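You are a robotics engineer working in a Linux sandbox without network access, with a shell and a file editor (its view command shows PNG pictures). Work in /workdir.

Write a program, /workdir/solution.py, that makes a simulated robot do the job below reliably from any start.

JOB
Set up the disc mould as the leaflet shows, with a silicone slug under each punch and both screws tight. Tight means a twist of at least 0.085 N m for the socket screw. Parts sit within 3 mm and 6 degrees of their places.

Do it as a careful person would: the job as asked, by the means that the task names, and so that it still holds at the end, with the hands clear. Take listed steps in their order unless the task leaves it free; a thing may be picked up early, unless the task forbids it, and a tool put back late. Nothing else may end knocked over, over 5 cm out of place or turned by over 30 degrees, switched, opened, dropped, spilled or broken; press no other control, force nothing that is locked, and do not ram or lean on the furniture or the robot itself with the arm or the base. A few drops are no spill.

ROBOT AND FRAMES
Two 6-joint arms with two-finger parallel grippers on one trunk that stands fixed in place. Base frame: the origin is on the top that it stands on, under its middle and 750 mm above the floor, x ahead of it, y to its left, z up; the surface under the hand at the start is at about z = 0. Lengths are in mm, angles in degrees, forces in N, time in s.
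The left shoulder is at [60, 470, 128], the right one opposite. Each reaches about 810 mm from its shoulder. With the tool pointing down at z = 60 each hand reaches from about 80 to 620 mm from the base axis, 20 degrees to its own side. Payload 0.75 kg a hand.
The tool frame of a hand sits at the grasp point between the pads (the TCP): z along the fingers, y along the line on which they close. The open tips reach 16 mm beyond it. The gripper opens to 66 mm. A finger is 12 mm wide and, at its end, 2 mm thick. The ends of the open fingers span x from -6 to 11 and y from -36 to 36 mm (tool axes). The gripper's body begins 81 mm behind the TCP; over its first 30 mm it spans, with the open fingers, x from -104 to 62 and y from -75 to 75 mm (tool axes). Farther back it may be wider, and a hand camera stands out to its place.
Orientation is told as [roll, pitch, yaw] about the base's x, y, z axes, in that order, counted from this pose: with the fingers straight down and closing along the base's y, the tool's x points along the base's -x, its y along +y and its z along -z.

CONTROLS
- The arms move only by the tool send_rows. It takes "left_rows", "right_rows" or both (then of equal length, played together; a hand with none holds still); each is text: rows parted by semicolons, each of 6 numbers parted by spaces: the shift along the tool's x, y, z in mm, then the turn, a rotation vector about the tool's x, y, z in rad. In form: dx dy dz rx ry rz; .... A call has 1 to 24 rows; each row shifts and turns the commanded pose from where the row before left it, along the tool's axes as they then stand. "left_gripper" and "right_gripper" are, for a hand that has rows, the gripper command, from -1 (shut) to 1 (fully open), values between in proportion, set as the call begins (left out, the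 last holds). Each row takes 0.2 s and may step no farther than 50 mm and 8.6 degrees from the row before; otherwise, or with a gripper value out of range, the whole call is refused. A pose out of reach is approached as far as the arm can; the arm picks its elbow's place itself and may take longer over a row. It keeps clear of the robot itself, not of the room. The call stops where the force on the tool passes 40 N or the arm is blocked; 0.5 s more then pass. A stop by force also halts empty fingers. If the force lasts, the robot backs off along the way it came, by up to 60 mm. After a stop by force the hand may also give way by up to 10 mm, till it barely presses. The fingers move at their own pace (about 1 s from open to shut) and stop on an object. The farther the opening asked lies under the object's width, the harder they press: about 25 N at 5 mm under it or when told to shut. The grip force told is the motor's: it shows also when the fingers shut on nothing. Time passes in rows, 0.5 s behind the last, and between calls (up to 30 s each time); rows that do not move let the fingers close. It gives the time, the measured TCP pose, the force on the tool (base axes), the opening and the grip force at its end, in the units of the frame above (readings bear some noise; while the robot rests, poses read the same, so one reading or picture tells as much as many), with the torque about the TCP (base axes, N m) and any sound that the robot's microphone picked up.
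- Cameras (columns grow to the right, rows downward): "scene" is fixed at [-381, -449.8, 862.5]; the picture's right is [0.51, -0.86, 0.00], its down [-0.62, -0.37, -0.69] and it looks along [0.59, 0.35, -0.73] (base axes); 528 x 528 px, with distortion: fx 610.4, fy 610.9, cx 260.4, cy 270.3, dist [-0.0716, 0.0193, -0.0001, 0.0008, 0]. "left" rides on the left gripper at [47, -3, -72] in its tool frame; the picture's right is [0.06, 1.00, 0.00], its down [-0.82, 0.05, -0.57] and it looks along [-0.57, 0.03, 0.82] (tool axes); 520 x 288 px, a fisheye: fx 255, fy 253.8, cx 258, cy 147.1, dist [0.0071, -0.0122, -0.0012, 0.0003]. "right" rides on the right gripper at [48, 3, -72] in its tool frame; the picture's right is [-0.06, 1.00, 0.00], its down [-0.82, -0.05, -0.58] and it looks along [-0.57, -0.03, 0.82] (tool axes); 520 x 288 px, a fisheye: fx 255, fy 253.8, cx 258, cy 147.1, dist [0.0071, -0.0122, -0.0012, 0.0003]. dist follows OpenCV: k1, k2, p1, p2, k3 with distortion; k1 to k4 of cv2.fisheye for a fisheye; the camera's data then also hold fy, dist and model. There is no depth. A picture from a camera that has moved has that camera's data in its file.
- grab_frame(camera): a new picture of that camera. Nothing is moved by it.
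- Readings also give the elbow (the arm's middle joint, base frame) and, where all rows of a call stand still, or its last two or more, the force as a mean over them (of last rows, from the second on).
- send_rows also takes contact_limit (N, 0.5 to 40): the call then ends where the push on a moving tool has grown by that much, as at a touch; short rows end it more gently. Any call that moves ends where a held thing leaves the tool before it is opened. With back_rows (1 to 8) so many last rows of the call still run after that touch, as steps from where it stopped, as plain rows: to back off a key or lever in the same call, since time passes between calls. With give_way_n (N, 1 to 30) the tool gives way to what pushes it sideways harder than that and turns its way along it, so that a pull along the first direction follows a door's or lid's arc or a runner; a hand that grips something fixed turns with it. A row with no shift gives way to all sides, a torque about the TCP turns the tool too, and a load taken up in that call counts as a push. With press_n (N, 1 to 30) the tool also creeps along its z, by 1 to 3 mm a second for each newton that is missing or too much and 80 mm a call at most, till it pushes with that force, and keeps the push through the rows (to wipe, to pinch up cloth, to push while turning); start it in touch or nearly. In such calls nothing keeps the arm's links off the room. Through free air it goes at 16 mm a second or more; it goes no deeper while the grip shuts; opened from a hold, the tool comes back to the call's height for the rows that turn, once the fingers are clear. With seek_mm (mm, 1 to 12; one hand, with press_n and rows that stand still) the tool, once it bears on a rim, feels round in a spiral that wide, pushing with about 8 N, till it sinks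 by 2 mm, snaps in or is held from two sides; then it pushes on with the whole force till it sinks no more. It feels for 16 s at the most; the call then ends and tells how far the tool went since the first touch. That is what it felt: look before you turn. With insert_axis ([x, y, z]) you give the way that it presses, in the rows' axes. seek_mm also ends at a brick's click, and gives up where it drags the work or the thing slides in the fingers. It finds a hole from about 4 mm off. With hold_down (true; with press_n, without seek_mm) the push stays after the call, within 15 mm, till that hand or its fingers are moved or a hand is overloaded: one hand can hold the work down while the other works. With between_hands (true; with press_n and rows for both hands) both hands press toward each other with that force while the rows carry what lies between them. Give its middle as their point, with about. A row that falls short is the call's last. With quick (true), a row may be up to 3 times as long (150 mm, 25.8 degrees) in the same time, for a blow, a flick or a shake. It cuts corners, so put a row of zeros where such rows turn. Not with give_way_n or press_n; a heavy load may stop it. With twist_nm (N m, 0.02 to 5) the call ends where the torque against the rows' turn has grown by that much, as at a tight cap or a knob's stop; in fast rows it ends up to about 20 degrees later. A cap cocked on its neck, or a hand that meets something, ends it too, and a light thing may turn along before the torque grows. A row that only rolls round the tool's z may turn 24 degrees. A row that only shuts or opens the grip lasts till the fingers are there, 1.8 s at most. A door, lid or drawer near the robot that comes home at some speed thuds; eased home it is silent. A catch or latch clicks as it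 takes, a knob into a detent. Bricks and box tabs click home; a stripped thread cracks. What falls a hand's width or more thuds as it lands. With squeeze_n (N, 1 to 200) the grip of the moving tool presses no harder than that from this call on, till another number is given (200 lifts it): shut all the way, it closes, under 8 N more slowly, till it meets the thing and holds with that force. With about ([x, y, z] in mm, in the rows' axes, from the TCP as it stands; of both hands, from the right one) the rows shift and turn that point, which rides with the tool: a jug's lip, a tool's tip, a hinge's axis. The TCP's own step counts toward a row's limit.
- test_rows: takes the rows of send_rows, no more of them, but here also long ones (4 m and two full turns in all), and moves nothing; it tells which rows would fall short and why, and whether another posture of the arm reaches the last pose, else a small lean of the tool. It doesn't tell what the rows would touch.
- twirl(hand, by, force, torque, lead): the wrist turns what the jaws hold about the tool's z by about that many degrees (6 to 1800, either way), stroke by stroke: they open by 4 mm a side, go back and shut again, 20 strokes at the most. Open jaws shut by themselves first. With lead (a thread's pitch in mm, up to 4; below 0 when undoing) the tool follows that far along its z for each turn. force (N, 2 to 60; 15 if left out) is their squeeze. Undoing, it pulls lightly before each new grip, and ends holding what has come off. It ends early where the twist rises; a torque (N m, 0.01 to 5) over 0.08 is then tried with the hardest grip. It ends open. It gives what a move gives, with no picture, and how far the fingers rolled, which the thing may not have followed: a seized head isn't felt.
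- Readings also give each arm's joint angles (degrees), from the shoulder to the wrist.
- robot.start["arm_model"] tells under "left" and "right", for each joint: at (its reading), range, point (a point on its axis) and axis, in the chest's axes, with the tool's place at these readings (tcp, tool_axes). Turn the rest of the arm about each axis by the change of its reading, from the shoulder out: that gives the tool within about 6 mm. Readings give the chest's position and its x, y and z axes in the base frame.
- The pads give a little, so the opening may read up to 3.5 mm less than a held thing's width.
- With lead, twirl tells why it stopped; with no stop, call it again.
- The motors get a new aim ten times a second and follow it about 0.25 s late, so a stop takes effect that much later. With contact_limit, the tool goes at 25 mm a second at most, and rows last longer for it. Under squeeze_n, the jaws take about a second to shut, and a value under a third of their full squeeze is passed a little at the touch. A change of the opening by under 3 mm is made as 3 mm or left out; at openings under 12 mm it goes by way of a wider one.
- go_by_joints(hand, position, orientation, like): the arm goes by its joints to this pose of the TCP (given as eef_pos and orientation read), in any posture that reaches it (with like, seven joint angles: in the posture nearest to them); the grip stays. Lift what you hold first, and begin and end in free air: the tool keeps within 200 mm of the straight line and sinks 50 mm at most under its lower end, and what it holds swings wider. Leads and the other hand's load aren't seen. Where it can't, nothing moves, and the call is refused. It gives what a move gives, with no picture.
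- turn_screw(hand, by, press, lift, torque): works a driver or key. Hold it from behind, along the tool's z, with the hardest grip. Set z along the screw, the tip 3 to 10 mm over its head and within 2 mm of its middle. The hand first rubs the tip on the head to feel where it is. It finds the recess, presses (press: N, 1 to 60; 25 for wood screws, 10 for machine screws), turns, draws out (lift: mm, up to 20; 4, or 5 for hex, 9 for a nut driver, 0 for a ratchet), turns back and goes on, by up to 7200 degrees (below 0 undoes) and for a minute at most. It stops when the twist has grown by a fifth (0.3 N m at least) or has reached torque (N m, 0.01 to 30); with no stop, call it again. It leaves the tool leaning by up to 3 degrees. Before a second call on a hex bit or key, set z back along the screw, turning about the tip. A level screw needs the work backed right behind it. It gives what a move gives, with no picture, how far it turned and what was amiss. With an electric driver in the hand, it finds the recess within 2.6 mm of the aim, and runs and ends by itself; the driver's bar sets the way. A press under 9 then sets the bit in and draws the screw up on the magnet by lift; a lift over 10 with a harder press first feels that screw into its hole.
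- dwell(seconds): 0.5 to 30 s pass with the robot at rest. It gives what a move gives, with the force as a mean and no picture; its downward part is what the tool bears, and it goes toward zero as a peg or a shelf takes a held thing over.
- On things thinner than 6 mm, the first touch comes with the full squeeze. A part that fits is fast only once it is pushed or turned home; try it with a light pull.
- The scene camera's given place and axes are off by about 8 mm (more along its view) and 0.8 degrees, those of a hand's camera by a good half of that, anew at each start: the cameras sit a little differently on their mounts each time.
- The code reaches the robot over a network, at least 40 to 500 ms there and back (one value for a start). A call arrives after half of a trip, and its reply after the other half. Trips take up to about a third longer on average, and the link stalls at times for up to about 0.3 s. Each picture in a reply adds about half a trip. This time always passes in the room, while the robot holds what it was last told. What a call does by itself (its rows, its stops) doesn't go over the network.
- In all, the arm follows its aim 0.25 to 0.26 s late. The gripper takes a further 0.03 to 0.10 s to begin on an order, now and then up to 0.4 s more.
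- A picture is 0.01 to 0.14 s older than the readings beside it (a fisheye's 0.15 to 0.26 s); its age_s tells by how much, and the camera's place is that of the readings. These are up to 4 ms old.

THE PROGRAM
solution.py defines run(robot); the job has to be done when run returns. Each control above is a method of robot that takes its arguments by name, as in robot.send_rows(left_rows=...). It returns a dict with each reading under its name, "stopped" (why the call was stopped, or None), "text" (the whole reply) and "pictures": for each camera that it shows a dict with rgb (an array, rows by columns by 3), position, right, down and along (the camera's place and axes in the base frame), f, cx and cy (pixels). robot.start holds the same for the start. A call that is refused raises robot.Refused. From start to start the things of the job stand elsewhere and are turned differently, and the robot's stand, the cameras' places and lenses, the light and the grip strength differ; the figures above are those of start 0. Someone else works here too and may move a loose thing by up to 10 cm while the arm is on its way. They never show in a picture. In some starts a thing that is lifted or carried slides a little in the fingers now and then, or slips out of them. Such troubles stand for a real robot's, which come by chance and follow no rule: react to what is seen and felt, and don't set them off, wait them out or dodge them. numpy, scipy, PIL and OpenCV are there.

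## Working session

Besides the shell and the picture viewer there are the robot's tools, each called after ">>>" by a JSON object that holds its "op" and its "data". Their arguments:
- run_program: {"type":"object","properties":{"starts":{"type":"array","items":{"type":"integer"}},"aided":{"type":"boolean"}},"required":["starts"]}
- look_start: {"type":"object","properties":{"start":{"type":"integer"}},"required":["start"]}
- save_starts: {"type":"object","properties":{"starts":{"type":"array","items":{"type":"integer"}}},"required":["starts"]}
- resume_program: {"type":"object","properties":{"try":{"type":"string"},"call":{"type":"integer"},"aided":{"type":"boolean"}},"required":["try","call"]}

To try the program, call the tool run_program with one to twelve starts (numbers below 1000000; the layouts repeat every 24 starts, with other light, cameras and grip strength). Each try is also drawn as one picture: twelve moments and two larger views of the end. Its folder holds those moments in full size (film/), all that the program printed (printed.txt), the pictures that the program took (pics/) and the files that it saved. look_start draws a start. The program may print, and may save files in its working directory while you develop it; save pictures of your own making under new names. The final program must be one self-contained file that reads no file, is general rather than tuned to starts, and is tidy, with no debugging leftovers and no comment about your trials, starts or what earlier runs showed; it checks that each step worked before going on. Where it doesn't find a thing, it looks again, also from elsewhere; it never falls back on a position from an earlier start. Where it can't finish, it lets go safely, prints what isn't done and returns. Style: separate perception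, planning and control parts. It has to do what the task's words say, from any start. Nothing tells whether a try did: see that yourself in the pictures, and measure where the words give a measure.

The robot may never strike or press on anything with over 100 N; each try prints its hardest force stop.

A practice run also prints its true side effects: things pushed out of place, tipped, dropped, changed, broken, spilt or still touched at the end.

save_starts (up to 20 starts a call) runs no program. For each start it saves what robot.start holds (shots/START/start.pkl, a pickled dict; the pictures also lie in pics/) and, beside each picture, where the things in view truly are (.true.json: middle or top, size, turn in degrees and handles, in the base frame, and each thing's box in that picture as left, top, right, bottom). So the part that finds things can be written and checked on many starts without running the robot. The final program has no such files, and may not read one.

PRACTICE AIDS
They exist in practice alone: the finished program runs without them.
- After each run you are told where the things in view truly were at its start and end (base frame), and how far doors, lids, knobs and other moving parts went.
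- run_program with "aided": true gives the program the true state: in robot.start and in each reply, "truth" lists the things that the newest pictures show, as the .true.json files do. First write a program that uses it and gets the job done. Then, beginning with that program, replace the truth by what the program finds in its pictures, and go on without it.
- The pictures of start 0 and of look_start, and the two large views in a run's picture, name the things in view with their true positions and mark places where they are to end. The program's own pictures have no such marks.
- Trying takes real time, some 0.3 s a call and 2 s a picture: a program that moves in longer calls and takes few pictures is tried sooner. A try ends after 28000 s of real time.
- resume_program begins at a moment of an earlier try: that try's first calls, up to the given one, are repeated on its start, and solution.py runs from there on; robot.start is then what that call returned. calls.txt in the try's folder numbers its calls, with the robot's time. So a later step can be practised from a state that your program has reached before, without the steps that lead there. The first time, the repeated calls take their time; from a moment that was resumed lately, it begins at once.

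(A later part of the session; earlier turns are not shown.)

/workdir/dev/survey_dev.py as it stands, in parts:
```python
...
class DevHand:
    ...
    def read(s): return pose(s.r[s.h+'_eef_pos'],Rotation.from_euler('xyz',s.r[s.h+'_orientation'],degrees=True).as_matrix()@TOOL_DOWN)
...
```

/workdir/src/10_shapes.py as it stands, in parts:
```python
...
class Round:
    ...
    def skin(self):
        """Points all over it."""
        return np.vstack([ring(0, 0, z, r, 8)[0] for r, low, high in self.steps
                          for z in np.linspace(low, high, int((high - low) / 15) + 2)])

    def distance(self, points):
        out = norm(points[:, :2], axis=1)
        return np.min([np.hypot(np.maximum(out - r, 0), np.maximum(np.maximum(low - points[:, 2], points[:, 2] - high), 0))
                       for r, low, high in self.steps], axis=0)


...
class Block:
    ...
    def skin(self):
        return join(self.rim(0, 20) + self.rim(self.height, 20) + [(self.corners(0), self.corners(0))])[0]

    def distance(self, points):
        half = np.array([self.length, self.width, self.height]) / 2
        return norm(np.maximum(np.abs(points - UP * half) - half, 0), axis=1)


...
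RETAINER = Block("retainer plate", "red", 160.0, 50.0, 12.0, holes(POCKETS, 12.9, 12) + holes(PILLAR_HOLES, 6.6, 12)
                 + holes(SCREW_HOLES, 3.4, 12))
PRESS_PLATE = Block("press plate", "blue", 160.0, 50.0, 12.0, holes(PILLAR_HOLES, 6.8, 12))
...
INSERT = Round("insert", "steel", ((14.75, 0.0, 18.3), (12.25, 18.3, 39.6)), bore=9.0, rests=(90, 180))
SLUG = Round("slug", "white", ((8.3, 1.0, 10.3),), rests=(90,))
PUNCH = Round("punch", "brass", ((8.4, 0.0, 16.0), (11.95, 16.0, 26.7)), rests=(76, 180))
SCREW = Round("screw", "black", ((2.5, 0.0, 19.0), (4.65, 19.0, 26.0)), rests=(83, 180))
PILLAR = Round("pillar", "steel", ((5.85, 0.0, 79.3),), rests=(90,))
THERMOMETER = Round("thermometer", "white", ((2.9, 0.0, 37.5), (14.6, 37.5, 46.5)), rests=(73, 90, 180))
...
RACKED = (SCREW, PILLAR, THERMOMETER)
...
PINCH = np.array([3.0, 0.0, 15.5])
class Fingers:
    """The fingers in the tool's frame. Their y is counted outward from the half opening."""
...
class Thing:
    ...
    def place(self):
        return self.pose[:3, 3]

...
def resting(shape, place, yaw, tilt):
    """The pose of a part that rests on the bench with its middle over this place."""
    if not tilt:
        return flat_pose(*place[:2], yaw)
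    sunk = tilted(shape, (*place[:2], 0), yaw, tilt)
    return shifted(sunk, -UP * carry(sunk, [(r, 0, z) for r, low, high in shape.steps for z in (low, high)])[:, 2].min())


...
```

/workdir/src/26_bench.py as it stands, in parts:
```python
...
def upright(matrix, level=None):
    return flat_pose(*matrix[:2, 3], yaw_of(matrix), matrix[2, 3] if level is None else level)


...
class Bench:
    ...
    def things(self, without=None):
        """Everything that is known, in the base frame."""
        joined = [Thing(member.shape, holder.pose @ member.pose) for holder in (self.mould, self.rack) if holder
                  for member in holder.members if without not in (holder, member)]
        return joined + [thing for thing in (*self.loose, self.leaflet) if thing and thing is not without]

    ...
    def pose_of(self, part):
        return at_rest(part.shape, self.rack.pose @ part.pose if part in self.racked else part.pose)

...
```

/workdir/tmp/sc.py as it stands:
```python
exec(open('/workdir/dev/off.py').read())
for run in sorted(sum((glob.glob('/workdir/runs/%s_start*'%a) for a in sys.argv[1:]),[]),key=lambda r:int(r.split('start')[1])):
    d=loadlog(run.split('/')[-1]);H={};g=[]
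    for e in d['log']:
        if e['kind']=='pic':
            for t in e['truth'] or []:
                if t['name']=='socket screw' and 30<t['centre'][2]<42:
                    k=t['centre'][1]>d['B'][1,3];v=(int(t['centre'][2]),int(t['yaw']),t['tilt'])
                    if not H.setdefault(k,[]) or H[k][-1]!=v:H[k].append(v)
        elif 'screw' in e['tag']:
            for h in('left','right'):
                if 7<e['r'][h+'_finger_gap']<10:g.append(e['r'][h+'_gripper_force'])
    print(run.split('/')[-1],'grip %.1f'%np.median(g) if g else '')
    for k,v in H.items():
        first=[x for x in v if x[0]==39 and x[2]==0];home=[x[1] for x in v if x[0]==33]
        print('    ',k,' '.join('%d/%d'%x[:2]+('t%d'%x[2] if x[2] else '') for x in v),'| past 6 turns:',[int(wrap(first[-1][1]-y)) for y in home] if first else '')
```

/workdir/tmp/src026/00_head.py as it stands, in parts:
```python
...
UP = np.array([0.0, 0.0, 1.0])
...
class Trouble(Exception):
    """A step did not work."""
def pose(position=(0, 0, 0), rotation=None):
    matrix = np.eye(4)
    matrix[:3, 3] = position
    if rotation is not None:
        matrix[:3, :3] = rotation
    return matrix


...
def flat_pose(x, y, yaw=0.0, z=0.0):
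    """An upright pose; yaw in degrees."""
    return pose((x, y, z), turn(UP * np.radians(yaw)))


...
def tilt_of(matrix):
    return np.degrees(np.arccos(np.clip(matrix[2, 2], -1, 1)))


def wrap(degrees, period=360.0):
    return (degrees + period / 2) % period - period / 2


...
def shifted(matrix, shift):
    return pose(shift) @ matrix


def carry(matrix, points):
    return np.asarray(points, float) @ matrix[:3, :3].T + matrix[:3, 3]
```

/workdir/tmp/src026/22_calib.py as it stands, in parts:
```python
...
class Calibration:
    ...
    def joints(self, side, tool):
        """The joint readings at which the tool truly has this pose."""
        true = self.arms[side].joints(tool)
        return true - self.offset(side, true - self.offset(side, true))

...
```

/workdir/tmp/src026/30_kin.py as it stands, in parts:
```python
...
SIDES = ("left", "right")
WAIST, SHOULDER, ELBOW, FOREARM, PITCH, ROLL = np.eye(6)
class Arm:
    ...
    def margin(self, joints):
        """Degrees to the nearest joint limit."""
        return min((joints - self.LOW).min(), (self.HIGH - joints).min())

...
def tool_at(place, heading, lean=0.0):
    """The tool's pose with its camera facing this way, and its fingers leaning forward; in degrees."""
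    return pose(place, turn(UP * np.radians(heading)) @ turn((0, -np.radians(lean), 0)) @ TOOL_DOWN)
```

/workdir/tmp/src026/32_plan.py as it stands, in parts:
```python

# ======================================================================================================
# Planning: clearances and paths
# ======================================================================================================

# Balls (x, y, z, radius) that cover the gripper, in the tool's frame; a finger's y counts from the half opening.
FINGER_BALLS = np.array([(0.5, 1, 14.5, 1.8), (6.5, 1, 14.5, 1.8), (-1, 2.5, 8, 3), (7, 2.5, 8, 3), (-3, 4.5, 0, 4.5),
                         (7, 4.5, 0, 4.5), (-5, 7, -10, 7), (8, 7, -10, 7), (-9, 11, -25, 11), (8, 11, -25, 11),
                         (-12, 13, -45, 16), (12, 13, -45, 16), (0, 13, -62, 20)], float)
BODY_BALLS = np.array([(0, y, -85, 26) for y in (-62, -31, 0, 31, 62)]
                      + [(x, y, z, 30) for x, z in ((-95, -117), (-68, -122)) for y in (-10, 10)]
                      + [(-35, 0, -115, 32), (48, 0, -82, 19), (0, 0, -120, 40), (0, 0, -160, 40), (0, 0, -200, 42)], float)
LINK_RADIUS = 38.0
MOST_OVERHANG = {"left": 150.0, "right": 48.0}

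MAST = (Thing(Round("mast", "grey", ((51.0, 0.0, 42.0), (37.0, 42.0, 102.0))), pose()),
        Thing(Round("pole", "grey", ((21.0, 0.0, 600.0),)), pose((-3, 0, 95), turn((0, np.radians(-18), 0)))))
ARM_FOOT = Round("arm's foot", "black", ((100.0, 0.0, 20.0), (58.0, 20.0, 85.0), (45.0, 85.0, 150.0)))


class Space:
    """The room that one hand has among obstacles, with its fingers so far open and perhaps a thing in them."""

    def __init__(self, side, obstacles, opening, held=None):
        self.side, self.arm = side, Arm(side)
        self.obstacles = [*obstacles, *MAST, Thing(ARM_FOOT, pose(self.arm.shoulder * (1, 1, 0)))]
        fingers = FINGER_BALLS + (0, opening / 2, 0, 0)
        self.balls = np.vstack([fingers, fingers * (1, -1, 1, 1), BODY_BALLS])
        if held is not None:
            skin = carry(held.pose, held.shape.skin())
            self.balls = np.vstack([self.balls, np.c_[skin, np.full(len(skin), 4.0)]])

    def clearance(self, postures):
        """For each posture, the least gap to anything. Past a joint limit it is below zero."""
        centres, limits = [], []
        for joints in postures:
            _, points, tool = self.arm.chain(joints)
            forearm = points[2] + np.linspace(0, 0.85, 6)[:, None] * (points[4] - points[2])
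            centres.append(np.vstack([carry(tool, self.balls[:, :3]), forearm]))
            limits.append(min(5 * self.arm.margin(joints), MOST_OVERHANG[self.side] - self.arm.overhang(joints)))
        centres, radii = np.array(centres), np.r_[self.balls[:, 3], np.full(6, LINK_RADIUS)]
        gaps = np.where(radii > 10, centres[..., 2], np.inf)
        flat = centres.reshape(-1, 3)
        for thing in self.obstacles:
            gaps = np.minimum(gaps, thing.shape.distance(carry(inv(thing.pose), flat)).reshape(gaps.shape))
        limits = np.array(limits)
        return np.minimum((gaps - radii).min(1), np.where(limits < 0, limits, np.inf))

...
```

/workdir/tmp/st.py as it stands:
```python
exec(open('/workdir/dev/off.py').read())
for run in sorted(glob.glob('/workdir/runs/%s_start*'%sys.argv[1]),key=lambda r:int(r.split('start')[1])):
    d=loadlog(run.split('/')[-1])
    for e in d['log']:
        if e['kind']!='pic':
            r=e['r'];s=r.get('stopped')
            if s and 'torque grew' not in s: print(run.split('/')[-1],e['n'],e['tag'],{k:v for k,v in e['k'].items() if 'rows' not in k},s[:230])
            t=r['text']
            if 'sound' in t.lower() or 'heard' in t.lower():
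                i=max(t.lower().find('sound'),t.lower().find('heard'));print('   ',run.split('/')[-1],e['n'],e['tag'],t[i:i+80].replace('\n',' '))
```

View /workdir/tmp/v.png

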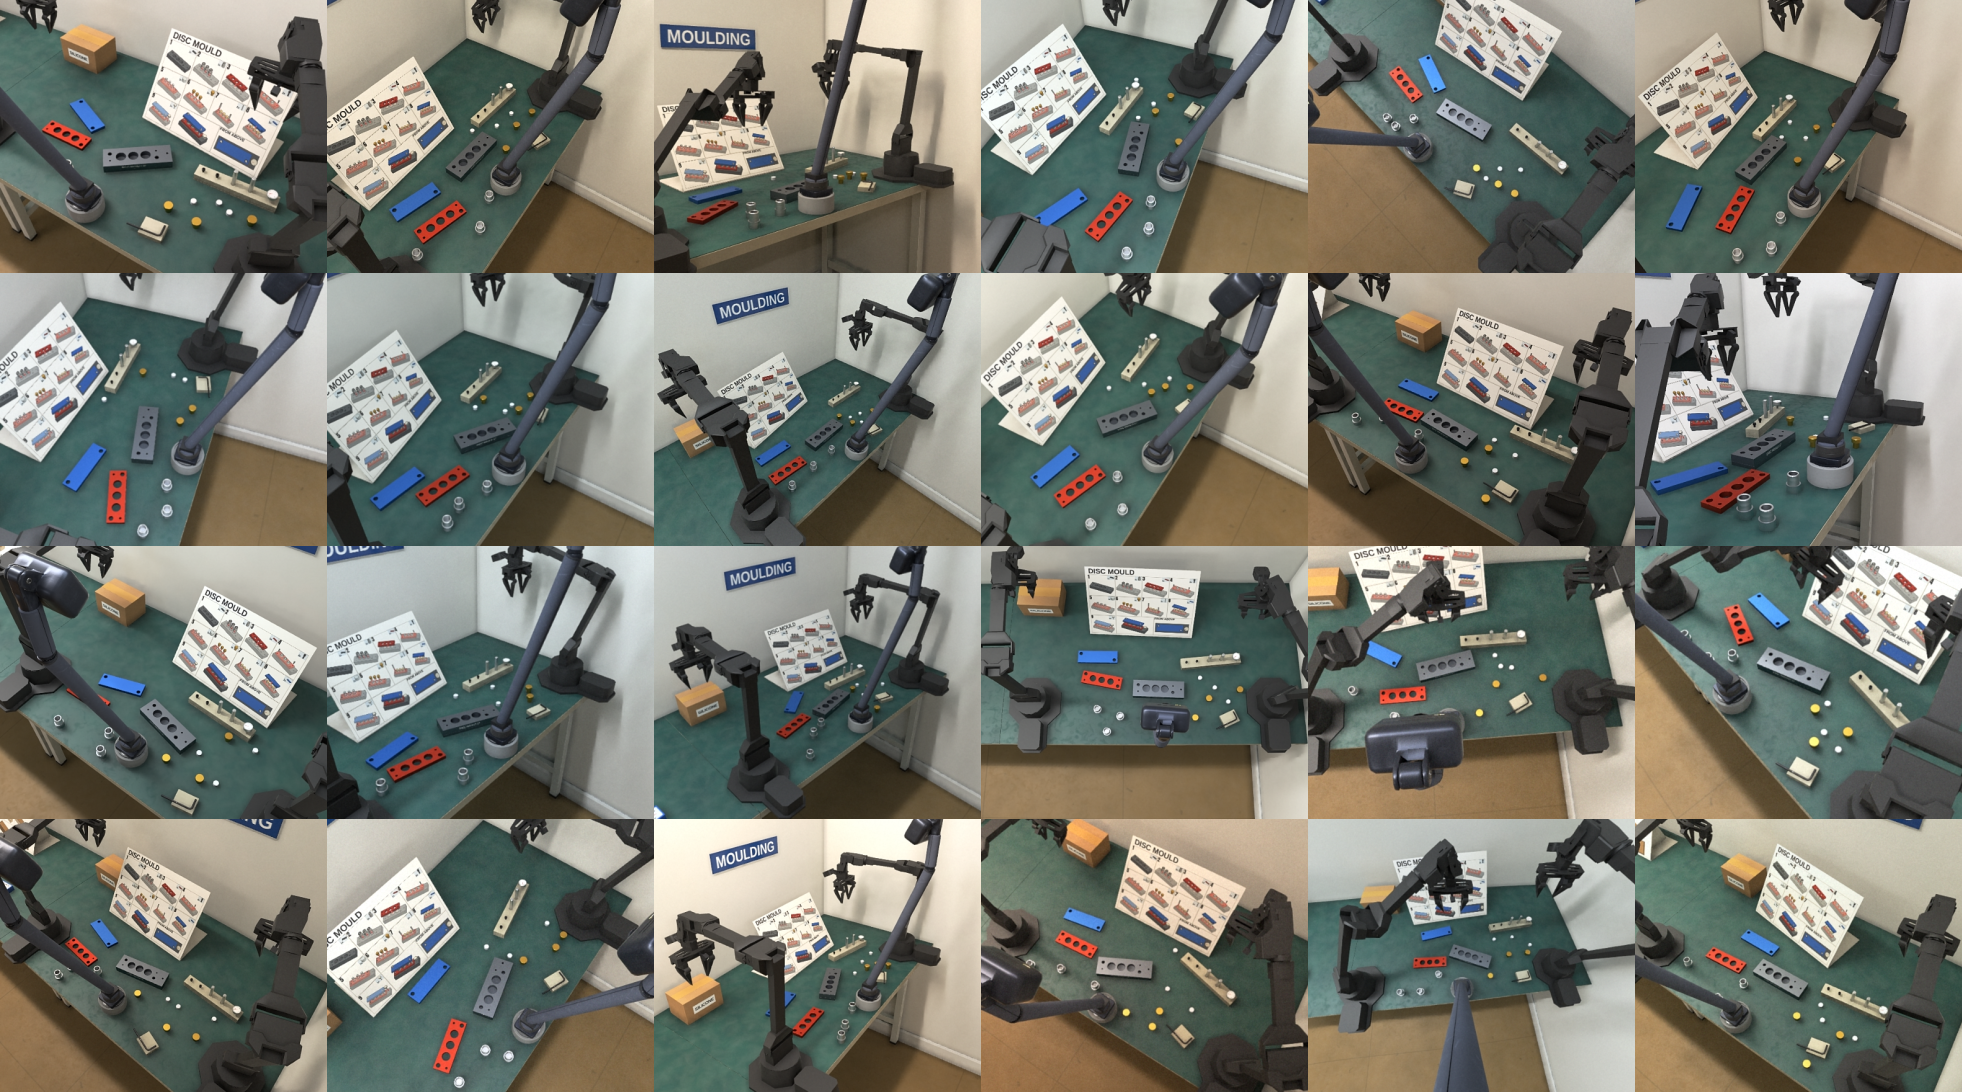

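```bash
cd /workdir && cat dev/e12.py dev/e13.py dev/e14.py; cut -c1-200 runs/029_start4/notes.txt | tail -50
```

```text
def run(robot):
    import traceback
    robot=Spy(robot);F=load_state(robot,'/workdir/runs/026_start4/state50.pkl')
    try:
        for h in F.hands.values(): h.reply=robot.start;h.command=read_pose(robot.start,h.side)
        bench=F.bench;m=[m for m in bench.mould.members if m.shape is SCREW][0];m.pose[2,3]=20.0
        hand=F.at_work=F.hands['left'];axis=carry(bench.mould.pose,m.place);first,last=43.3,-196.7
        def relook():
            hand.slide(turning_pose(axis,m.place[2]+SCREW_GRIP+15,first),8);hand.regain_step();return F.see_screw(m)
        foot=relook()
        for t in (0.03,0.03,0.04,0.05,0.06,0.07,0.08,0.09,0.10):
            F.stroke(m,foot,first,last,3,twist_nm=t);foot=relook()
        for name,dx,dz,pace in (('base',0,0,8),('x+',2,0,8),('x-',-2,0,8),('high',0,1.8,8),('fast',0,0,20),('base',0,0,4)):
            note('variant',name)
            def tp(axis,height,heading): return tool_at((*axis[:2],height+dz),heading)@pose((1-dx,0,0)-PINCH)
            globals()['turning_pose']=tp
            for t in (0.085,0.10,0.115,0.13):
                s=F.stroke(m,foot,first,last,pace,twist_nm=t)
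                if not s: break
            foot=relook()
    except Exception: note(traceback.format_exc());print('CRASH')
    finally: dump(robot,cal=(F.calibration.errors,F.calibration.mounts),B=F.bench.mould.pose)
def run(robot):
    import traceback
    robot=Spy(robot);F=load_state(robot,'/workdir/runs/026_start4/state50.pkl')
    try:
        for h in F.hands.values(): h.reply=robot.start;h.command=read_pose(robot.start,h.side)
        bench=F.bench;m=[m for m in bench.mould.members if m.shape is SCREW][0];m.pose[2,3]=20.0
        hand=F.at_work=F.hands['left'];axis=carry(bench.mould.pose,m.place);first,last=43.3,-196.7
        def relook():
            hand.slide(turning_pose(axis,m.place[2]+SCREW_GRIP+15,first),8);hand.regain_step();return F.see_screw(m)
        foot=relook();F.stroke(m,foot,first,first-110,8);foot=relook()
        for rep in range(2):
            tools=[turning_pose(foot,foot[2]+20+SCREW_GRIP,h) for h in np.arange(first,first-(200 if rep==0 else 130),-2.5)]
            path=np.array([F.calibration.joints('left',t) for t in tools])
            hand.slide(tools[0],5);hand.settle(tools[0],1.0,PINCH,3);hand.set_opening(0)
            for k,q in enumerate(path[1:]):
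                hand.send([*hand.rows_along([q]),np.zeros(6),np.zeros(6),np.zeros(6)]);y=''
                if k%2==0: hand.look();y=true_of(Seat(SCREW,m.place[:2],0,0),bench)
                note('P',2.5*(k+1),'%.2f'%((hand.arm.joints(hand.command)-hand.joints)[5]*hand.heading[5]),'%.3f'%(np.array(hand.reply['left_moment'])@hand.tool[:3,2]),hand.opening,y and y[0][2])
            hand.set_opening(TURNING_OPENING);hand.spin(path[::-4],quick=True);hand.spin(path[:1]);foot=relook()
    except Exception: note(traceback.format_exc());print('CRASH')
    finally: dump(robot,cal=(F.calibration.errors,F.calibration.mounts),B=F.bench.mould.pose)
def run(robot):
    import traceback
    robot=Spy(robot);F=load_state(robot,'/workdir/runs/026_start4/state50.pkl')
    try:
        for h in F.hands.values(): h.reply=robot.start;h.command=read_pose(robot.start,h.side)
        bench=F.bench;m=[m for m in bench.mould.members if m.shape is SCREW][0];m.pose[2,3]=20.0
        hand=F.at_work=F.hands['left'];axis=carry(bench.mould.pose,m.place);first,last=43.3,-196.7
        def relook():
            hand.slide(turning_pose(axis,m.place[2]+SCREW_GRIP+15,first),8);hand.regain_step();return F.see_screw(m)
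        def yaw():
            hand.look();y=true_of(Seat(SCREW,m.place[:2],0,0),bench);return y and y[0][2]
        def stroke(pace=8,dz=0,off=(0,0),tilt=(0,0),hammer=0,**o):
            T=lambda h:tool_at((*foot[:2],foot[2]+20+SCREW_GRIP+dz),h)@pose((1+off[0],off[1],0),turn(np.radians([*tilt,0])))@pose(-PINCH)
            tools=[T(h) for h in np.linspace(first,last,int(240/pace)+1)]
            path=np.array([F.calibration.joints('left',t) for t in tools])
            hand.slide(tools[0],5);hand.settle(tools[0],1.0,PINCH,3);s=None
            if hammer:
                for k in range(0,len(path)-hammer,hammer):
                    s=s or hand.send(hand.rows_along(path[k+1:k+1+hammer],3 if o else 1),0,**o);op=hand.opening;hand.set_opening(TURNING_OPENING)
            else:
                hand.set_opening(0);s=hand.spin(path[1:],**o);op=hand.opening;hand.set_opening(TURNING_OPENING)
            r=np.abs(path[:,5]-hand.joints[5]).argmin()
            hand.spin(path[np.linspace(r,0,int(r*pace/16)+2).round().astype(int)][1:],quick=True)
            return op,s and s[:60],yaw()
        for name,n,kw in (('quick',4,dict(pace=24,quick=True)),('base',4,{}),('hammer',2,dict(hammer=4)),('hammerq',2,dict(hammer=2,pace=20,quick=True)),
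                          ('deep',2,dict(dz=-1.2)),('high',2,dict(dz=2)),('side',2,dict(off=(0,4))),('tiltx',2,dict(tilt=(7,0),dz=0.5)),
                          ('lean+',2,dict(tilt=(0,10),dz=1)),('lean-',2,dict(tilt=(0,-10),dz=1)),('quick',2,dict(pace=24,quick=True)),('slow',1,dict(pace=1.5))):
            foot=relook()
            note('V',name,[stroke(**kw) for _ in range(n)])
    except Exception: note(traceback.format_exc());print('CRASH')
    finally: dump(robot,cal=(F.calibration.errors,F.calibration.mounts),B=F.bench.mould.pose)
   3   group bolster 0.84 0.60 [ 0.51  0.94 -0.61  0.82 -0.22  0.12]
   3   screw 0.84 0.47 [0.34 0.12 0.19] 20.0 [([21.0, 47.0], 0, -37.0)]
  31 V quick [(9.0, None, 122.0), (9.0, None, 120.0), (9.0, None, 119.0), (9.0, None, 118.0)]
  34   group bolster 0.83 0.54 [ 0.27  1.01 -0.85  0.74 -0.09  0.1 ]
  34   screw 0.89 0.46 [0.37 0.09 0.03] 20.0 [([20.0, 46.0], 0, 118.0)]
  70 V base [(9.0, None, 117.0), (9.0, None, 116.0), (9.0, None, 115.0), (9.0, None, 115.0)]
  73   group bolster 0.82 0.55 [-0.24  1.26 -1.01  0.82  0.03  0.06]
  73   screw 0.91 0.42 [ 0.36  0.08 -0.05] 20.0 [([20.0, 46.0], 0, 115.0)]
 110 V hammer [(9.0, None, 114.0), (9.0, None, 113.0)]
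 113   group bolster 0.80 0.55 [ 0.35  1.2  -0.75  0.94 -0.12  0.13]
 113   screw 0.85 0.46 [0.35 0.07 0.01] 20.0 [([20.0, 46.0], 0, 113.0)]
 148 V hammerq [(9.0, None, 112.0), (9.0, None, 112.0)]
 151   group bolster 0.81 0.55 [-0.17  1.34 -1.01  0.88  0.    0.17]
 151   screw 0.90 0.43 [ 0.3   0.03 -0.01] 20.0 [([20.0, 46.0], 0, 112.0)]
 171 V deep [(9.0, None, 112.0), (9.0, None, 112.0)]
 174   group bolster 0.78 0.51 [-0.11  1.12 -1.07  0.57 -0.03  0.17]
 174   screw 0.80 0.28 [ 0.17  0.03 -0.17] 20.0 [([20.0, 46.0], 0, 112.0)]
 191 V high [(9.0, None, 111.0), (9.0, None, 110.0)]
 194   group bolster 0.81 0.57 [-0.19  1.18 -1.15  0.91 -0.    0.15]
 194   screw 0.85 0.47 [0.34 0.03 0.02] 20.0 [([20.0, 46.0], 0, 110.0)]
 209 V side [(9.0, None, 110.0), (9.0, None, 110.0)]
 212   group bolster 0.82 0.56 [-0.19  1.09 -1.07  0.88 -0.01  0.17]
 212   screw 0.87 0.47 [0.3  0.07 0.02] 20.0 [([20.0, 46.0], 0, 110.0)]
 232 V tiltx [(0.0, 'stopped in row 6 (left hand): the held thing left the tool; ', 110.0), (9.0, None, 109.0)]
 235   group bolster 0.81 0.54 [-0.81  0.99 -0.98  0.83  0.02  0.08]
 235   screw 0.85 0.47 [0.28 0.02 0.11] 20.0 [([20.0, 46.0], 0, 109.0)]
 251 V lean+ [(9.0, None, 109.0), (9.0, None, 109.0)]
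 254   group bolster 0.81 0.55 [-0.4   1.07 -0.89  0.85 -0.02  0.14]
 254   screw 0.82 0.47 [0.27 0.04 0.07] 20.0 [([20.0, 46.0], 0, 109.0)]
 271 V lean- [(9.0, None, 109.0), (8.7, None, 109.0)]
 274   group bolster 0.81 0.55 [ 0.59  1.13 -0.71  0.9  -0.12  0.11]
 274   screw 0.86 0.43 [ 0.28  0.04 -0.08] 20.0 [([20.0, 46.0], 0, 109.0)]
 288 V quick [(9.0, None, 108.0), (8.4, None, 109.0)]
 291   group bolster 0.82 0.56 [-0.35  1.2  -1.24  0.82  0.02  0.17]
 291   screw 0.90 0.43 [ 0.3   0.05 -0.03] 20.0 [([20.0, 46.0], 0, 109.0)]
 305 V slow [(9.0, None, 108.0)]
```

```bash
cd /workdir && cut -c1-200 runs/027_start4/notes.txt | tail -45;  cut -c1-200 runs/028_start4/notes.txt | tail -32; python tmp/sc.py 026; python tmp/st.py 026 | cut -c1-260 | head -40
```

```text
  43   group bolster 0.87 0.58 [ 0.37 -0.1  -0.5   0.36 -0.14 -0.17]
  43   screw 0.91 0.47 [0.06 0.24 0.65] 20.0 [([20.0, 46.0], 0, 125.0)]
  47   stroke {'twist_nm': 0.06} (8.4, 23.3) 9.0 lag -0.00 turned 26 stopped in row 11 (left hand): the torque grew by the amount asked; the commanded pose is 
  52   group bolster 0.86 0.59 [ 0.29 -0.14 -0.6   0.39 -0.11 -0.13]
  52   screw 0.89 0.47 [0.05 0.19 0.62] 20.0 [([20.0, 46.0], 0, 124.0)]
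  59   stroke {'twist_nm': 0.07} (8.4, 23.2) 8.7 lag 0.57 turned 239 None
  64   group bolster 0.85 0.55 [ 0.95 -0.18 -0.52  0.4  -0.2  -0.09]
  64   screw 0.89 0.47 [0.04 0.18 0.67] 20.0 [([20.0, 46.0], 0, 119.0)]
  71   stroke {'twist_nm': 0.08} (8.7, 23.0) 9.0 lag 0.95 turned 239 None
  76   group bolster 0.86 0.56 [ 0.87  0.01 -0.75  0.42 -0.13 -0.12]
  76   screw 0.83 0.47 [0.05 0.18 0.61] 20.0 [([20.0, 46.0], 0, 116.0)]
  83   stroke {'twist_nm': 0.09} (9.0, 22.4) 9.0 lag 0.68 turned 239 None
  88   group bolster 0.84 0.55 [ 0.44  0.14 -0.83  0.44 -0.06 -0.11]
  88   screw 0.86 0.47 [0.07 0.21 0.64] 20.0 [([20.0, 46.0], 0, 114.0)]
  95   stroke {'twist_nm': 0.1} (9.0, 23.0) 9.0 lag 0.56 turned 239 None
 100   group bolster 0.84 0.55 [ 0.75 -0.04 -0.73  0.43 -0.14 -0.19]
 100   screw 0.89 0.47 [0.04 0.19 0.53] 20.0 [([20.0, 46.0], 0, 113.0)]
 100 variant base
 105   stroke {'twist_nm': 0.085} (8.7, 22.9) 9.0 lag 0.37 turned 239 None
 110   group bolster 0.84 0.54 [ 0.62 -0.01 -0.8   0.44 -0.   -0.2 ]
 110   screw 0.85 0.47 [0.05 0.13 0.6 ] 20.0 [([20.0, 46.0], 0, 113.0)]
 110 variant x+
 115   stroke {'twist_nm': 0.085} (8.7, 22.7) 9.0 lag 0.23 turned 239 None
 120   group bolster 0.86 0.56 [ 0.25  0.05 -0.86  0.47 -0.02 -0.18]
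 120   screw 0.85 0.47 [0.02 0.13 0.64] 20.0 [([20.0, 46.0], 0, 112.0)]
 120 variant x-
 126   stroke {'twist_nm': 0.085} (9.0, 23.0) 0.0 lag -0.00 turned 195 stopped in row 3 (left hand): the held thing left the tool; the commanded pose is now the 
 135   stroke {'twist_nm': 0.1} (9.0, 23.1) 9.0 lag 0.88 turned 239 None
 140   group bolster 0.85 0.55 [ 0.42 -0.14 -0.52  0.45 -0.11 -0.24]
 140   screw 0.85 0.47 [0.02 0.22 0.69] 20.0 [([20.0, 46.0], 0, 110.0)]
 140 variant high
 146   stroke {'twist_nm': 0.085} (8.7, 22.6) 7.8 lag -0.00 turned 30 stopped in row 6 (left hand): the torque grew by the amount asked; the commanded pose is n
 155   stroke {'twist_nm': 0.1} (9.0, 23.0) 9.0 lag 0.86 turned 239 None
 160   group bolster 0.86 0.56 [ 1.01  0.15 -0.33  0.44 -0.18 -0.24]
 160   screw 0.87 0.47 [0.03 0.18 0.62] 20.0 [([20.0, 46.0], 0, 109.0)]
 160 variant fast
 164   stroke {'twist_nm': 0.085} (9.0, 22.5) 8.4 lag -0.00 turned 32 stopped in row 6 (left hand): the torque grew by the amount asked; the commanded pose is n
 172   stroke {'twist_nm': 0.1} (9.0, 23.0) 8.7 lag -0.00 turned 38 stopped in row 7 (left hand): the torque grew by the amount asked; the commanded pose is n
 181   stroke {'twist_nm': 0.115} (9.0, 23.6) 9.0 lag 0.83 turned 239 None
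 186   group bolster 0.85 0.54 [ 0.54 -0.08 -0.72  0.41 -0.08 -0.26]
 186   screw 0.88 0.47 [0.03 0.21 0.66] 20.0 [([20.0, 46.0], 0, 109.0)]
 186 variant base
 192   stroke {'twist_nm': 0.085} (9.0, 22.5) 9.0 lag 0.86 turned 239 None
 197   group bolster 0.86 0.54 [ 0.45 -0.12 -0.59  0.45 -0.1  -0.27]
 197   screw 0.85 0.47 [0.04 0.15 0.72] 20.0 [([20.0, 46.0], 0, 109.0)]
 178 P 55.0 0.37 -0.000 9.0 
 180 P 57.5 0.46 -0.040 9.0 117.0
 181 P 60.0 -0.01 0.010 8.7 
 183 P 62.5 0.41 -0.060 8.7 117.0
 184 P 65.0 0.29 -0.050 8.7 
 186 P 67.5 0.46 -0.090 8.4 117.0
 187 P 70.0 0.43 -0.000 8.4 
 189 P 72.5 0.66 -0.040 8.4 117.0
 190 P 75.0 0.45 -0.060 8.4 
 192 P 77.5 0.74 -0.080 8.4 117.0
 193 P 80.0 0.59 -0.061 8.4 
 195 P 82.5 0.47 -0.109 8.4 117.0
 196 P 85.0 0.48 -0.130 8.4 
 198 P 87.5 0.76 -0.150 8.7 117.0
 199 P 90.0 0.49 -0.060 8.7 
 201 P 92.5 0.61 -0.129 8.7 116.0
 202 P 95.0 0.68 -0.071 9.0 
 204 P 97.5 0.92 -0.130 9.0 116.0
 205 P 100.0 1.06 -0.100 9.0 
 207 P 102.5 0.91 -0.080 9.0 115.0
 208 P 105.0 0.78 -0.030 9.0 
 210 P 107.5 0.72 -0.100 9.0 115.0
 211 P 110.0 0.57 -0.089 9.0 
 213 P 112.5 0.21 -0.011 9.0 115.0
 214 P 115.0 0.73 -0.059 9.0 
 216 P 117.5 -0.11 0.031 9.0 115.0
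 217 P 120.0 0.38 -0.041 9.0 
 219 P 122.5 0.64 -0.001 8.7 115.0
 220 P 125.0 0.29 -0.001 8.7 
 222 P 127.5 0.38 0.000 8.7 115.0
 228   group bolster 0.82 0.55 [ 0.63  1.26 -0.56  0.58 -0.01 -0.09]
 228   screw 0.87 0.46 [-0.1  -0.13  0.16] 20.0 [([20.0, 46.0], 0, 116.0)]
026_start1 grip 26.0
     True 39/-75 36/-176 33/-51 33/-69 33/-75 33/-77 33/-79 | past 6 turns: [-24, -6, 0, 2, 4]
     False 39/-130 33/-167 | past 6 turns: [37]
026_start2 
026_start3 grip 33.1
026_start4 grip 23.0
     True 39/-49 36/-168 34/-37 33/123 33/121 33/119 33/118 | past 6 turns: [-172, -170, -168, -167]
     False 33/-89 | past 6 turns: 
026_start5 grip 28.0
     False 39/-92 36/156 33/-82 33/-88 33/-91 33/-94 33/-95 | past 6 turns: [-10, -4, -1, 2, 3]
026_start6 grip 29.0
     True 39/-49 36/-178 33/-48 33/-52 33/-55 33/-57 33/-56 | past 6 turns: [-1, 3, 6, 8, 7]
026_start7 grip 33.0
     True 41/-79t14 40/-81t14 36/179 34/-64 33/15 33/9 33/6 33/3 | past 6 turns: 
026_start8 grip 33.0
     True 39/-64t12 39/-55t12 36/-165 33/-42 33/-45 33/-47 33/-49 33/-48 | past 6 turns: 
     False 33/-69 | past 6 turns: 
026_start9 grip 33.0
     True 39/-69 36/171 33/-76 33/-89 33/-94 33/-97 33/-99 | past 6 turns: [7, 20, 25, 28, 30]
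     False 33/-81 | past 6 turns: 
026_start10 grip 33.0
     True 39/-48t12 39/-60t14 37/-157 34/-36 33/-154 33/-158 33/-160 33/-162 33/-161 | past 6 turns: 
026_start11 grip 27.0
     True 39/-64 36/-163 33/-37 33/-61 33/-64 33/-67 33/-71 33/-70 | past 6 turns: [-27, -3, 0, 3, 7, 6]
     False 39/-80 36/157 33/-76 33/-79 33/-81 33/-83 | past 6 turns: [-4, -1, 1, 3]
026_start12 grip 31.0
     False 39/-75 36/169 33/-65 33/-70 33/-75 33/-77 33/-74 | past 6 turns: [-10, -5, 0, 2, -1]
026_start3 173 2 insert {} stopped in row 6 (left hand): the held thing left the tool; the commanded pose is now the measured one
026_start3 464 5 screw {'quick': True} stopped in row 1 (left hand): the force on the tool passed its limit at 40 N (the readings are from after the stop); the commanded pose is now the measured one
026_start5 403 5 screw {} stopped in row 2 (left hand): the force on the tool passed its limit at 40 N (the readings are from after the stop); the commanded pose is now the measured one
026_start5 858 14 press plate {} stopped in row 7 (left hand): the held thing left the tool; the commanded pose is now the measured one
026_start6 961 13 pillar {} stopped in row 6 (right hand): the held thing left the tool; the commanded pose is now the measured one
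026_start8 546 5 screw {} stopped in row 16 (right hand): the force on the tool passed its limit at 40 N (the readings are from after the stop); the commanded pose is now the measured one
026_start9 985 13 pillar {} stopped in row 6 (right hand): the held thing left the tool; the commanded pose is now the measured one
026_start9 1083 14 press plate {} stopped in row 3 (left hand): the held thing left the tool; the commanded pose is now the measured one
```

```bash
cd /workdir && python - <<'E'
s=open('src/32_plan.py').read()
head=s[:s.index('# ======================================================================================================\n# Planning: grasps')]
head=head.replace('''((100.0, 0.0, 20.0), (58.0, 20.0, 85.0), (45.0, 85.0, 150.0))''','''((108.0, 0.0, 72.0), (50.0, 72.0, 150.0))''')
head=head.replace('''gaps = np.where(radii > 10, centres[..., 2], np.inf)''','''gaps = centres[..., 2] + np.where(radii > 10, 0, 6)''')
open('src/32_plan.py','w').write(head.rstrip('\n')+'\n')
open('src/34_grasp.py','w').write('''

# ======================================================================================================
# Planning: grasps, strokes and views
# ======================================================================================================

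@dataclass(frozen=True)
class Handling:
    """How a kind of part is taken. A lean is the fingers' angle against the part's axis, in degrees."""
    side: str              # the hand that is tried first
    grip: float            # how high over the part's foot the pads hold it
    depth: float           # how far the fingertips reach past that
    leans: tuple           # the least and the greatest lean with which it can be set in
    best_lean: float = 0.0
    slack: float = 8.0     # how much wider than the part the fingers open to let go


HANDLING = {
    INSERT: Handling("left", 29.0, 5.0, (-24, 24)),
    RETAINER: Handling("left", 7.5, 4.0, (-24, 24)),
    PRESS_PLATE: Handling("left", 7.5, 4.0, (-24, 24)),
    SCREW: Handling("right", 22.5, 4.0, (-48, 32), slack=16.0),
    SLUG: Handling("right", 8.5, 2.0, (-8, 8)),
    PUNCH: Handling("right", 20.0, 5.0, (-32, 32)),
    PILLAR: Handling("right", 66.0, 5.0, (-48, 32)),
    THERMOMETER: Handling("right", 41.0, 6.0, (-48, 32), best_lean=16.0),
}
WIDEST_OPENING, OPENING_ROOM = 66.0, 18.0
HOVER, LIFT = 26.0, 42.0
MOST_LEAN = 52.5
SCREW_HOME, SCREW_PITCH, SCREW_GRIP, TURNING_OPENING = 20.0, 1.0, 22.8, 20.0


@dataclass(frozen=True)
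class Seat:
    """A part's place in the bolster's frame, with the heights of its foot at the hole's rim and at home."""
    shape: object
    place: tuple
    rim: float
    home: float
    fall: float = 0.0   # how far above home the fingers have to let go

    def at(self, height):
        return flat_pose(*self.place, 0, height)

    def opens_in(self, member):
        """Whether the hole's rim lies in the top of this member of the mould."""
        rim = carry(inv(member.pose), [(*self.place, self.rim)])
        return abs(rim[0, 2] - member.shape.height) < 1 and member.shape.distance(rim)[0] < 1


def grip_on(shape, lean):
    """The tool's pose on a part, in the part's frame, and the part's width between the fingers."""
    handling = HANDLING[shape]
    height = handling.grip if abs(lean) < 60 else np.mean(max(shape.steps)[1:])
    width = shape.width if isinstance(shape, Block) else 2 * max(r for r, low, high in shape.steps if low <= height <= high)
    return tool_at(UP * height, 0, lean) @ pose(UP * handling.depth - PINCH), width


def lean_of(tool_part):
    return np.degrees(np.arctan2(-tool_part[0, 2], -tool_part[2, 2]))


def overhang(shape, tool_part):
    """How far a part reaches up between the fingers."""
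    return PINCH[2] - carry(tool_part, shape.skin())[:, 2].min()


def spins_of(shape, tilt=0.0):
    """The turns about its own axis at which a part that rests at this tilt can be gripped."""
    return np.arange(0.0, 360.0, 180.0 if isinstance(shape, Block) or 45 < tilt < 135 else 15.0)


def tilts_of(shape):
    """The tilts at which a part can be put down, the most upright first."""
    return shape.rests if shape in RACKED else (0, *shape.rests)


@dataclass(frozen=True)
class Grasp:
    part: Thing
    side: str
    lean: float
    spin: float

    def frame(self, part_pose):
        """The part's pose, turned about its axis so that the fingers close along its y."""
        return part_pose @ flat_pose(0, 0, self.spin)

    def tool(self, part_pose):
        """The tool's pose, raised where the fingertips would meet the bench."""
        tool = self.frame(part_pose) @ grip_on(self.part.shape, self.lean)[0]
        lowest = carry(tool, [Fingers.TIP_NEAR, Fingers.TIP_FAR])[:, 2].min()
        return shifted(tool, UP * max(min(part_pose[2, 3], 0) + 0.6 - lowest, 0))

    def resembles(self, other):
        return (self.part is other.part and self.side == other.side and abs(self.lean - other.lean) < 10
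                and abs(wrap(self.spin - other.spin)) < 35)


def raised(tool, rises):
    return [shifted(tool, UP * rise) for rise in rises]


def drawn_back(tool, distance):
    return tool @ pose(-UP * distance)


def strain(space, tools):
    """How ill a tool pose, and the ones near it that follow, suit the arm; infinite where they will not do."""
    if 180 - tilt_of(tools[0]) > MOST_LEAN or space.arm.margin(space.arm.joints(tools[0])) < 0:
        return np.inf
    postures, gaps = space.postures(tools)
    if gaps.min() < 0.5 or np.abs(postures - postures[0]).max() > 60:
        return np.inf
    _, _, elbow, forearm, pitch, roll = postures[0]
    return (20 / (gaps.min() + 1) + (forearm / 25) ** 2 + abs(roll) / 70 + (max(50 - elbow, 0) / 12) ** 2
            + (max(40 - pitch, 0) / 12) ** 2 + 4 / (1 + min(space.arm.margin(joints) for joints in postures)))


def plan_seating(bench, side, seat, tool_part, width):
    """The strain and the spin of the easiest way to hold a part, which has this pose in the hand, into its seat."""
    handling = HANDLING[seat.shape]
    if not handling.leans[0] - 7 < lean_of(tool_part) < handling.leans[1] + 7:
        return np.inf, None
    space = Space(side, bench.things(), min(width + handling.slack, WIDEST_OPENING))
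    depth, goal = seat.rim - seat.home - seat.fall, bench.mould.pose @ seat.at(seat.home + seat.fall)
    return min((strain(space, raised(goal @ flat_pose(0, 0, spin) @ inv(tool_part), (0, depth + 8, depth + HOVER))), spin)
               for spin in spins_of(seat.shape))


def seating_costs(bench, side, seat):
    """For each lean, how ill it suits the seat."""
    handling, costs = HANDLING[seat.shape], {}
    for lean in range(handling.leans[0], handling.leans[1] + 1, 8):
        part_tool, width = grip_on(seat.shape, lean)
        costs[lean] = abs(lean - handling.best_lean) / 6 + plan_seating(bench, side, seat, inv(part_tool), width)[0]
    return costs


def resting_costs(bench, side, seat):
    """For each lean, how ill it suits putting the part down upright."""
    most = 180 if seat.shape.rests else 40
    return {lean: min((tilt / 8 + abs(abs(lean) - tilt) / 12 for tilt in tilts_of(seat.shape)
                       if abs(abs(lean) - tilt) < MOST_LEAN - 4), default=np.inf) for lean in range(-most, most + 1, 4)}


def easiest_grasp(bench, side, parts, lean_costs, obstacles, failed):
    best = (np.inf, None)
    for (lean, cost), part in itertools.product(sorted(lean_costs.items(), key=lambda pair: pair[1]), parts):
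        if cost >= best[0]:
            break
        part_pose, (part_tool, width) = bench.pose_of(part), grip_on(part.shape, lean)
        space = Space(side, bench.things(without=part) + obstacles, min(width + OPENING_ROOM, WIDEST_OPENING))
        back = overhang(part.shape, inv(part_tool)) + HOVER
        for spin in spins_of(part.shape, tilt_of(part_pose)):
            grasp = Grasp(part, side, lean, spin)
            tool = grasp.tool(part_pose)
            total = (cost + 30 * sum(grasp.resembles(other) for other in failed)
                     + strain(space, raised(tool, (0, LIFT / 2, LIFT)) + [drawn_back(tool, way) for way in (12, back)]))
            best = min(best, (total, grasp), key=lambda option: option[0])
    return best[1]


def plan_grasp(bench, seat, parts, failed):
    """The easiest grasp on any of these parts that also suits the seat, or else one to put the part down better.

    It keeps off the hex key, and off grasps like those that have failed, if it can.
    """
    sides = sorted(SIDES, key=lambda side: side != HANDLING[seat.shape].side)
    for obstacles, costs, side in itertools.product(([bench.key] * bool(bench.key), []), (seating_costs, resting_costs), sides):
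        grasp = easiest_grasp(bench, side, parts, costs(bench, side, seat), obstacles, failed)
        if grasp:
            return grasp
    raise Trouble(f"no grasp suits the {seat.shape.name}")


def plan_rest(bench, side, held):
    """A pose on a free part of the bench in which the held part can be put down, as upright as may be.

    A part that has to lie is laid with its foot away from the arm, since it can be taken up best from there.
    """
    space = Space(side, bench.things() + [bench.key] * bool(bench.key), min(held.width + OPENING_ROOM, WIDEST_OPENING), held)
    spots = np.array([(x, y, 8.0) for x in range(-20, 341, 20) for y in range(-360, 361, 20)])
    room = np.min([thing.shape.distance(carry(inv(thing.pose), spots)) for thing in space.obstacles], axis=0)
    inward = (space.arm.shoulder - spots)[:, :2]
    order = np.argsort(np.abs(norm(inward, axis=1) - 330) - 3 * np.minimum(room, 100))
    for tilt, spot in itertools.product(tilts_of(held.shape), order[:60:4]):
        lying, bearing = 45 < tilt < 135, np.degrees(np.arctan2(inward[spot, 1], inward[spot, 0]))
        options = [(resting(held.shape, spots[spot], bearing + aside, tilt) @ flat_pose(0, 0, spin), lying * abs(aside) / 15)
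                   for aside in range(-180, 180, 15) for spin in (0, 180)[:1 + lying]]
        cost, rest = min(((bias + strain(space, raised(rest @ inv(held.pose), (8, HOVER + 8))), rest) for rest, bias in options),
                         key=lambda option: option[0])
        if np.isfinite(cost):
            return rest
    raise Trouble(f"there is no place to put the {held.shape.name} down")


def turning_pose(foot, heading):
    """The tool's pose with the fingertips around the head of a screw whose foot is here."""
    return tool_at(foot + UP * SCREW_GRIP, heading) @ pose(-PINCH)


def plan_strokes(obstacles, foot):
    """The arm, and the first and the last heading, of the longest clockwise stroke around a screw."""
    options = []
    for side in SIDES:
        space = Space(side, obstacles, TURNING_OPENING)
        reach = (foot - space.arm.shoulder)[:2]
        headings = np.degrees(np.arctan2(reach[1], reach[0])) + np.arange(-150.0, 151.0, 10.0)
        postures, low = space.postures([turning_pose(foot + 3 * UP, heading) for heading in headings])
        _, high = space.postures([turning_pose(foot + HOVER * UP, heading) for heading in headings])
        for free, run in itertools.groupby(range(len(headings)), lambda k: low[k] > 3.0 and high[k] > 8):
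            run = list(run)
            if free and len(run) > 8:
                spare = max(1, (len(run) - 25) // 2)
                first, last = headings[run[-1 - spare]], headings[run[spare]]
                options.append((first - last - 8 * max(60 - postures[0][2], 0) - norm(reach) / 10, side, first, last))
    if not options:
        raise Trouble("there is no room to turn the screw")
    return max(options)[1:]


PARK = np.array([35.0, -8.0, 100.0, 0.0, 112.0, 0.0])
NEAR_VIEW, FAR_VIEW = np.array([0, -8, 105, 0, 112, 0.0]), np.array([0, 6, 83, 0, 103, 0.0])
SURVEY = {"left": [NEAR_VIEW + WAIST * waist for waist in (35, 62, 87, 112)]
          + [FAR_VIEW + WAIST * waist for waist in (96, 81, 66, 51)],
          "right": [NEAR_VIEW + WAIST * waist for waist in (10, 35, 65, 95)]
          + [FAR_VIEW + WAIST * waist for waist in (90, 74, 58, 42)]}


def bearing_to(arm, place):
    return np.degrees(np.arctan2(place[1] - arm.shoulder[1], place[0] - arm.shoulder[0]))


def views_of(arm, place):
    """Tool poses that show a place on the bench from near by, and from different sides."""
    bearing = bearing_to(arm, place)
    outward = flat_pose(0, 0, bearing)[:3, 0]
    return [tool_at(place * (1, 1, 0) - back * outward + height * UP, bearing + aside * arm.sign, lean)
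            for aside, back, height, lean in ((0, 60, 140, 0), (-50, 40, 120, 0), (45, 30, 120, 5), (0, 70, 110, 20))]


def views_over(arm, point):
    """Tool poses that show a point of the mould from close by: from above, and from both sides."""
    return [tool_at(point + UP * 42, bearing_to(arm, point) + aside, lean) @ pose((0, shift, 0) - PINCH)
            for aside, lean, shift in ((0, -6, 0), (0, 0, 48), (0, 0, -48), (70, -4, 0))]
''')
E
grep -n "PILLAR" -A0 runs/026_start1/notes.txt | head -0; grep -h "take pillar" runs/026_*/notes.txt | awk '{print $5}' | sort | uniq -c; grep -h "take thermo" runs/026_*/notes.txt | awk '{print $5}' | sort | uniq -c; grep -h -A12 "take pillar" runs/026_start1/notes.txt | cut -c1-160 | head -16; grep -h -A30 "take thermo" runs/026_start1/notes.txt | grep -v gap| cut -c1-160
```

```text
      1 -16
      1 -8
     19 0
      1 16
      9 16
      2 8
 825  take pillar right -8 60.0 [ 224.02 -258.61    4.  ]
 829   group rack 0.86 0.41 [ 0.75  1.13  1.63  0.61 -0.02  0.18]
 829   spare pillar 0.80 0.71 [-0.81 -0.17  0.05]
 831   spare pillar 0.84 0.71 [-0.12  0.04  0.05]
 837   shut 10.8 26.3 [ 0.55  0.56 -1.35]
 839   held 0.89 0.59 [-0.1  -0.08  0.    0.29 -0.66  0.05] slid 0.90 [-0.18 -0.08  0.14  0.31 -0.67  0.05] 10.8
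 842   held 0.93 0.59 [-0.13 -0.08  0.01  0.16 -0.67  0.02] slid 0.93 [-0.2  -0.11  0.18  0.12 -0.64 -0.01] 10.8
 842   group bolster 0.77 0.69 [-0.51  1.44  1.51  0.51  0.15 -0.02]
 842   target 0.89 0.31 [ 0.03 -0.21 -0.09]
 844   held 0.80 0.59 [-0.12 -0.05  0.12  0.2  -0.62  0.04] slid 0.82 [-0.51 -0.05  0.97  0.2  -0.56  0.04] 10.8
 844   group bolster 0.76 0.68 [ 0.18  0.87 -0.28  0.52  0.17 -0.05]
 844   target 0.88 0.28 [ 0.09 -0.24 -0.08]
 844   peck (0, 0) [ 0.17  0.62  5.17 -0.36 -0.2  -0.07]
--
 879  take pillar right -16 45.0 [ 220.11 -308.46    4.  ]
 883   group rack 0.80 0.64 [-0.35  1.1   1.51  0.65  0.35 -0.17]
 962  take thermometer right 16 90.0 [ 215.58 -366.28    4.  ]
 966   group rack 0.88 0.94 [ 1.1   0.57  0.67 -0.1  -0.24  0.06]
 966   spare thermometer 0.70 0.83 [-0.02  0.09  0.12]
 968   spare thermometer 0.70 0.78 [ 0.21 -0.14  0.01]
 974   shut 28.5 25.6 [-1.33 -0.2  -1.39]
 976   held 0.89 0.73 [-0.32 -0.37 -0.16  2.14 -1.33 -0.95] slid 0.88 [-0.31 -0.35 -0.17  2.22 -1.36 -1.4 ] 28.5
 979   held 0.80 0.72 [-0.18 -0.35 -0.24  1.99 -1.12 -0.88] slid 0.81 [-0.13 -0.33 -0.33  2.11 -1.08 -1.32] 28.5
 979   group bolster 0.89 0.65 [ 1.6   0.39 -0.3   0.57  0.01  0.03]
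 979   target 0.95 0.17 [-0.01  0.09  0.04]
 981   held 0.82 0.72 [-0.1  -0.31 -0.35  1.98 -0.97 -0.88] slid 0.83 [-0.04 -0.28 -0.44  2.05 -0.93 -1.29] 28.5
 981   group bolster 0.86 0.65 [-0.11  0.31  0.24  0.62  0.15 -0.04]
 981   target 0.92 0.14 [-0.04  0.13  0.13]
 981   peck (0, 0) [-0.14  0.21 10.5  -0.47 -0.02  0.16]
 994      sunk 3.2 lag 2.1 15.2
 994   sunk to 11.2
 997   group bolster 0.74 0.97 [ 1.37  0.28 -0.49  0.66  0.2   0.02]
 997   check 0.67 0.82 [-0.08  0.15  0.78 -1.11 -1.89 -0.  ] [([9.0, 58.0], 4, -94.0)]
 999   group bolster 0.75 0.69 [ 1.72  0.93 -0.11  0.89 -0.41 -0.24]
 999   check 0.80 0.77 [-0.04  0.05 -0.48 -0.8  -1.75  0.  ] [([9.0, 58.0], 4, -94.0)]
```

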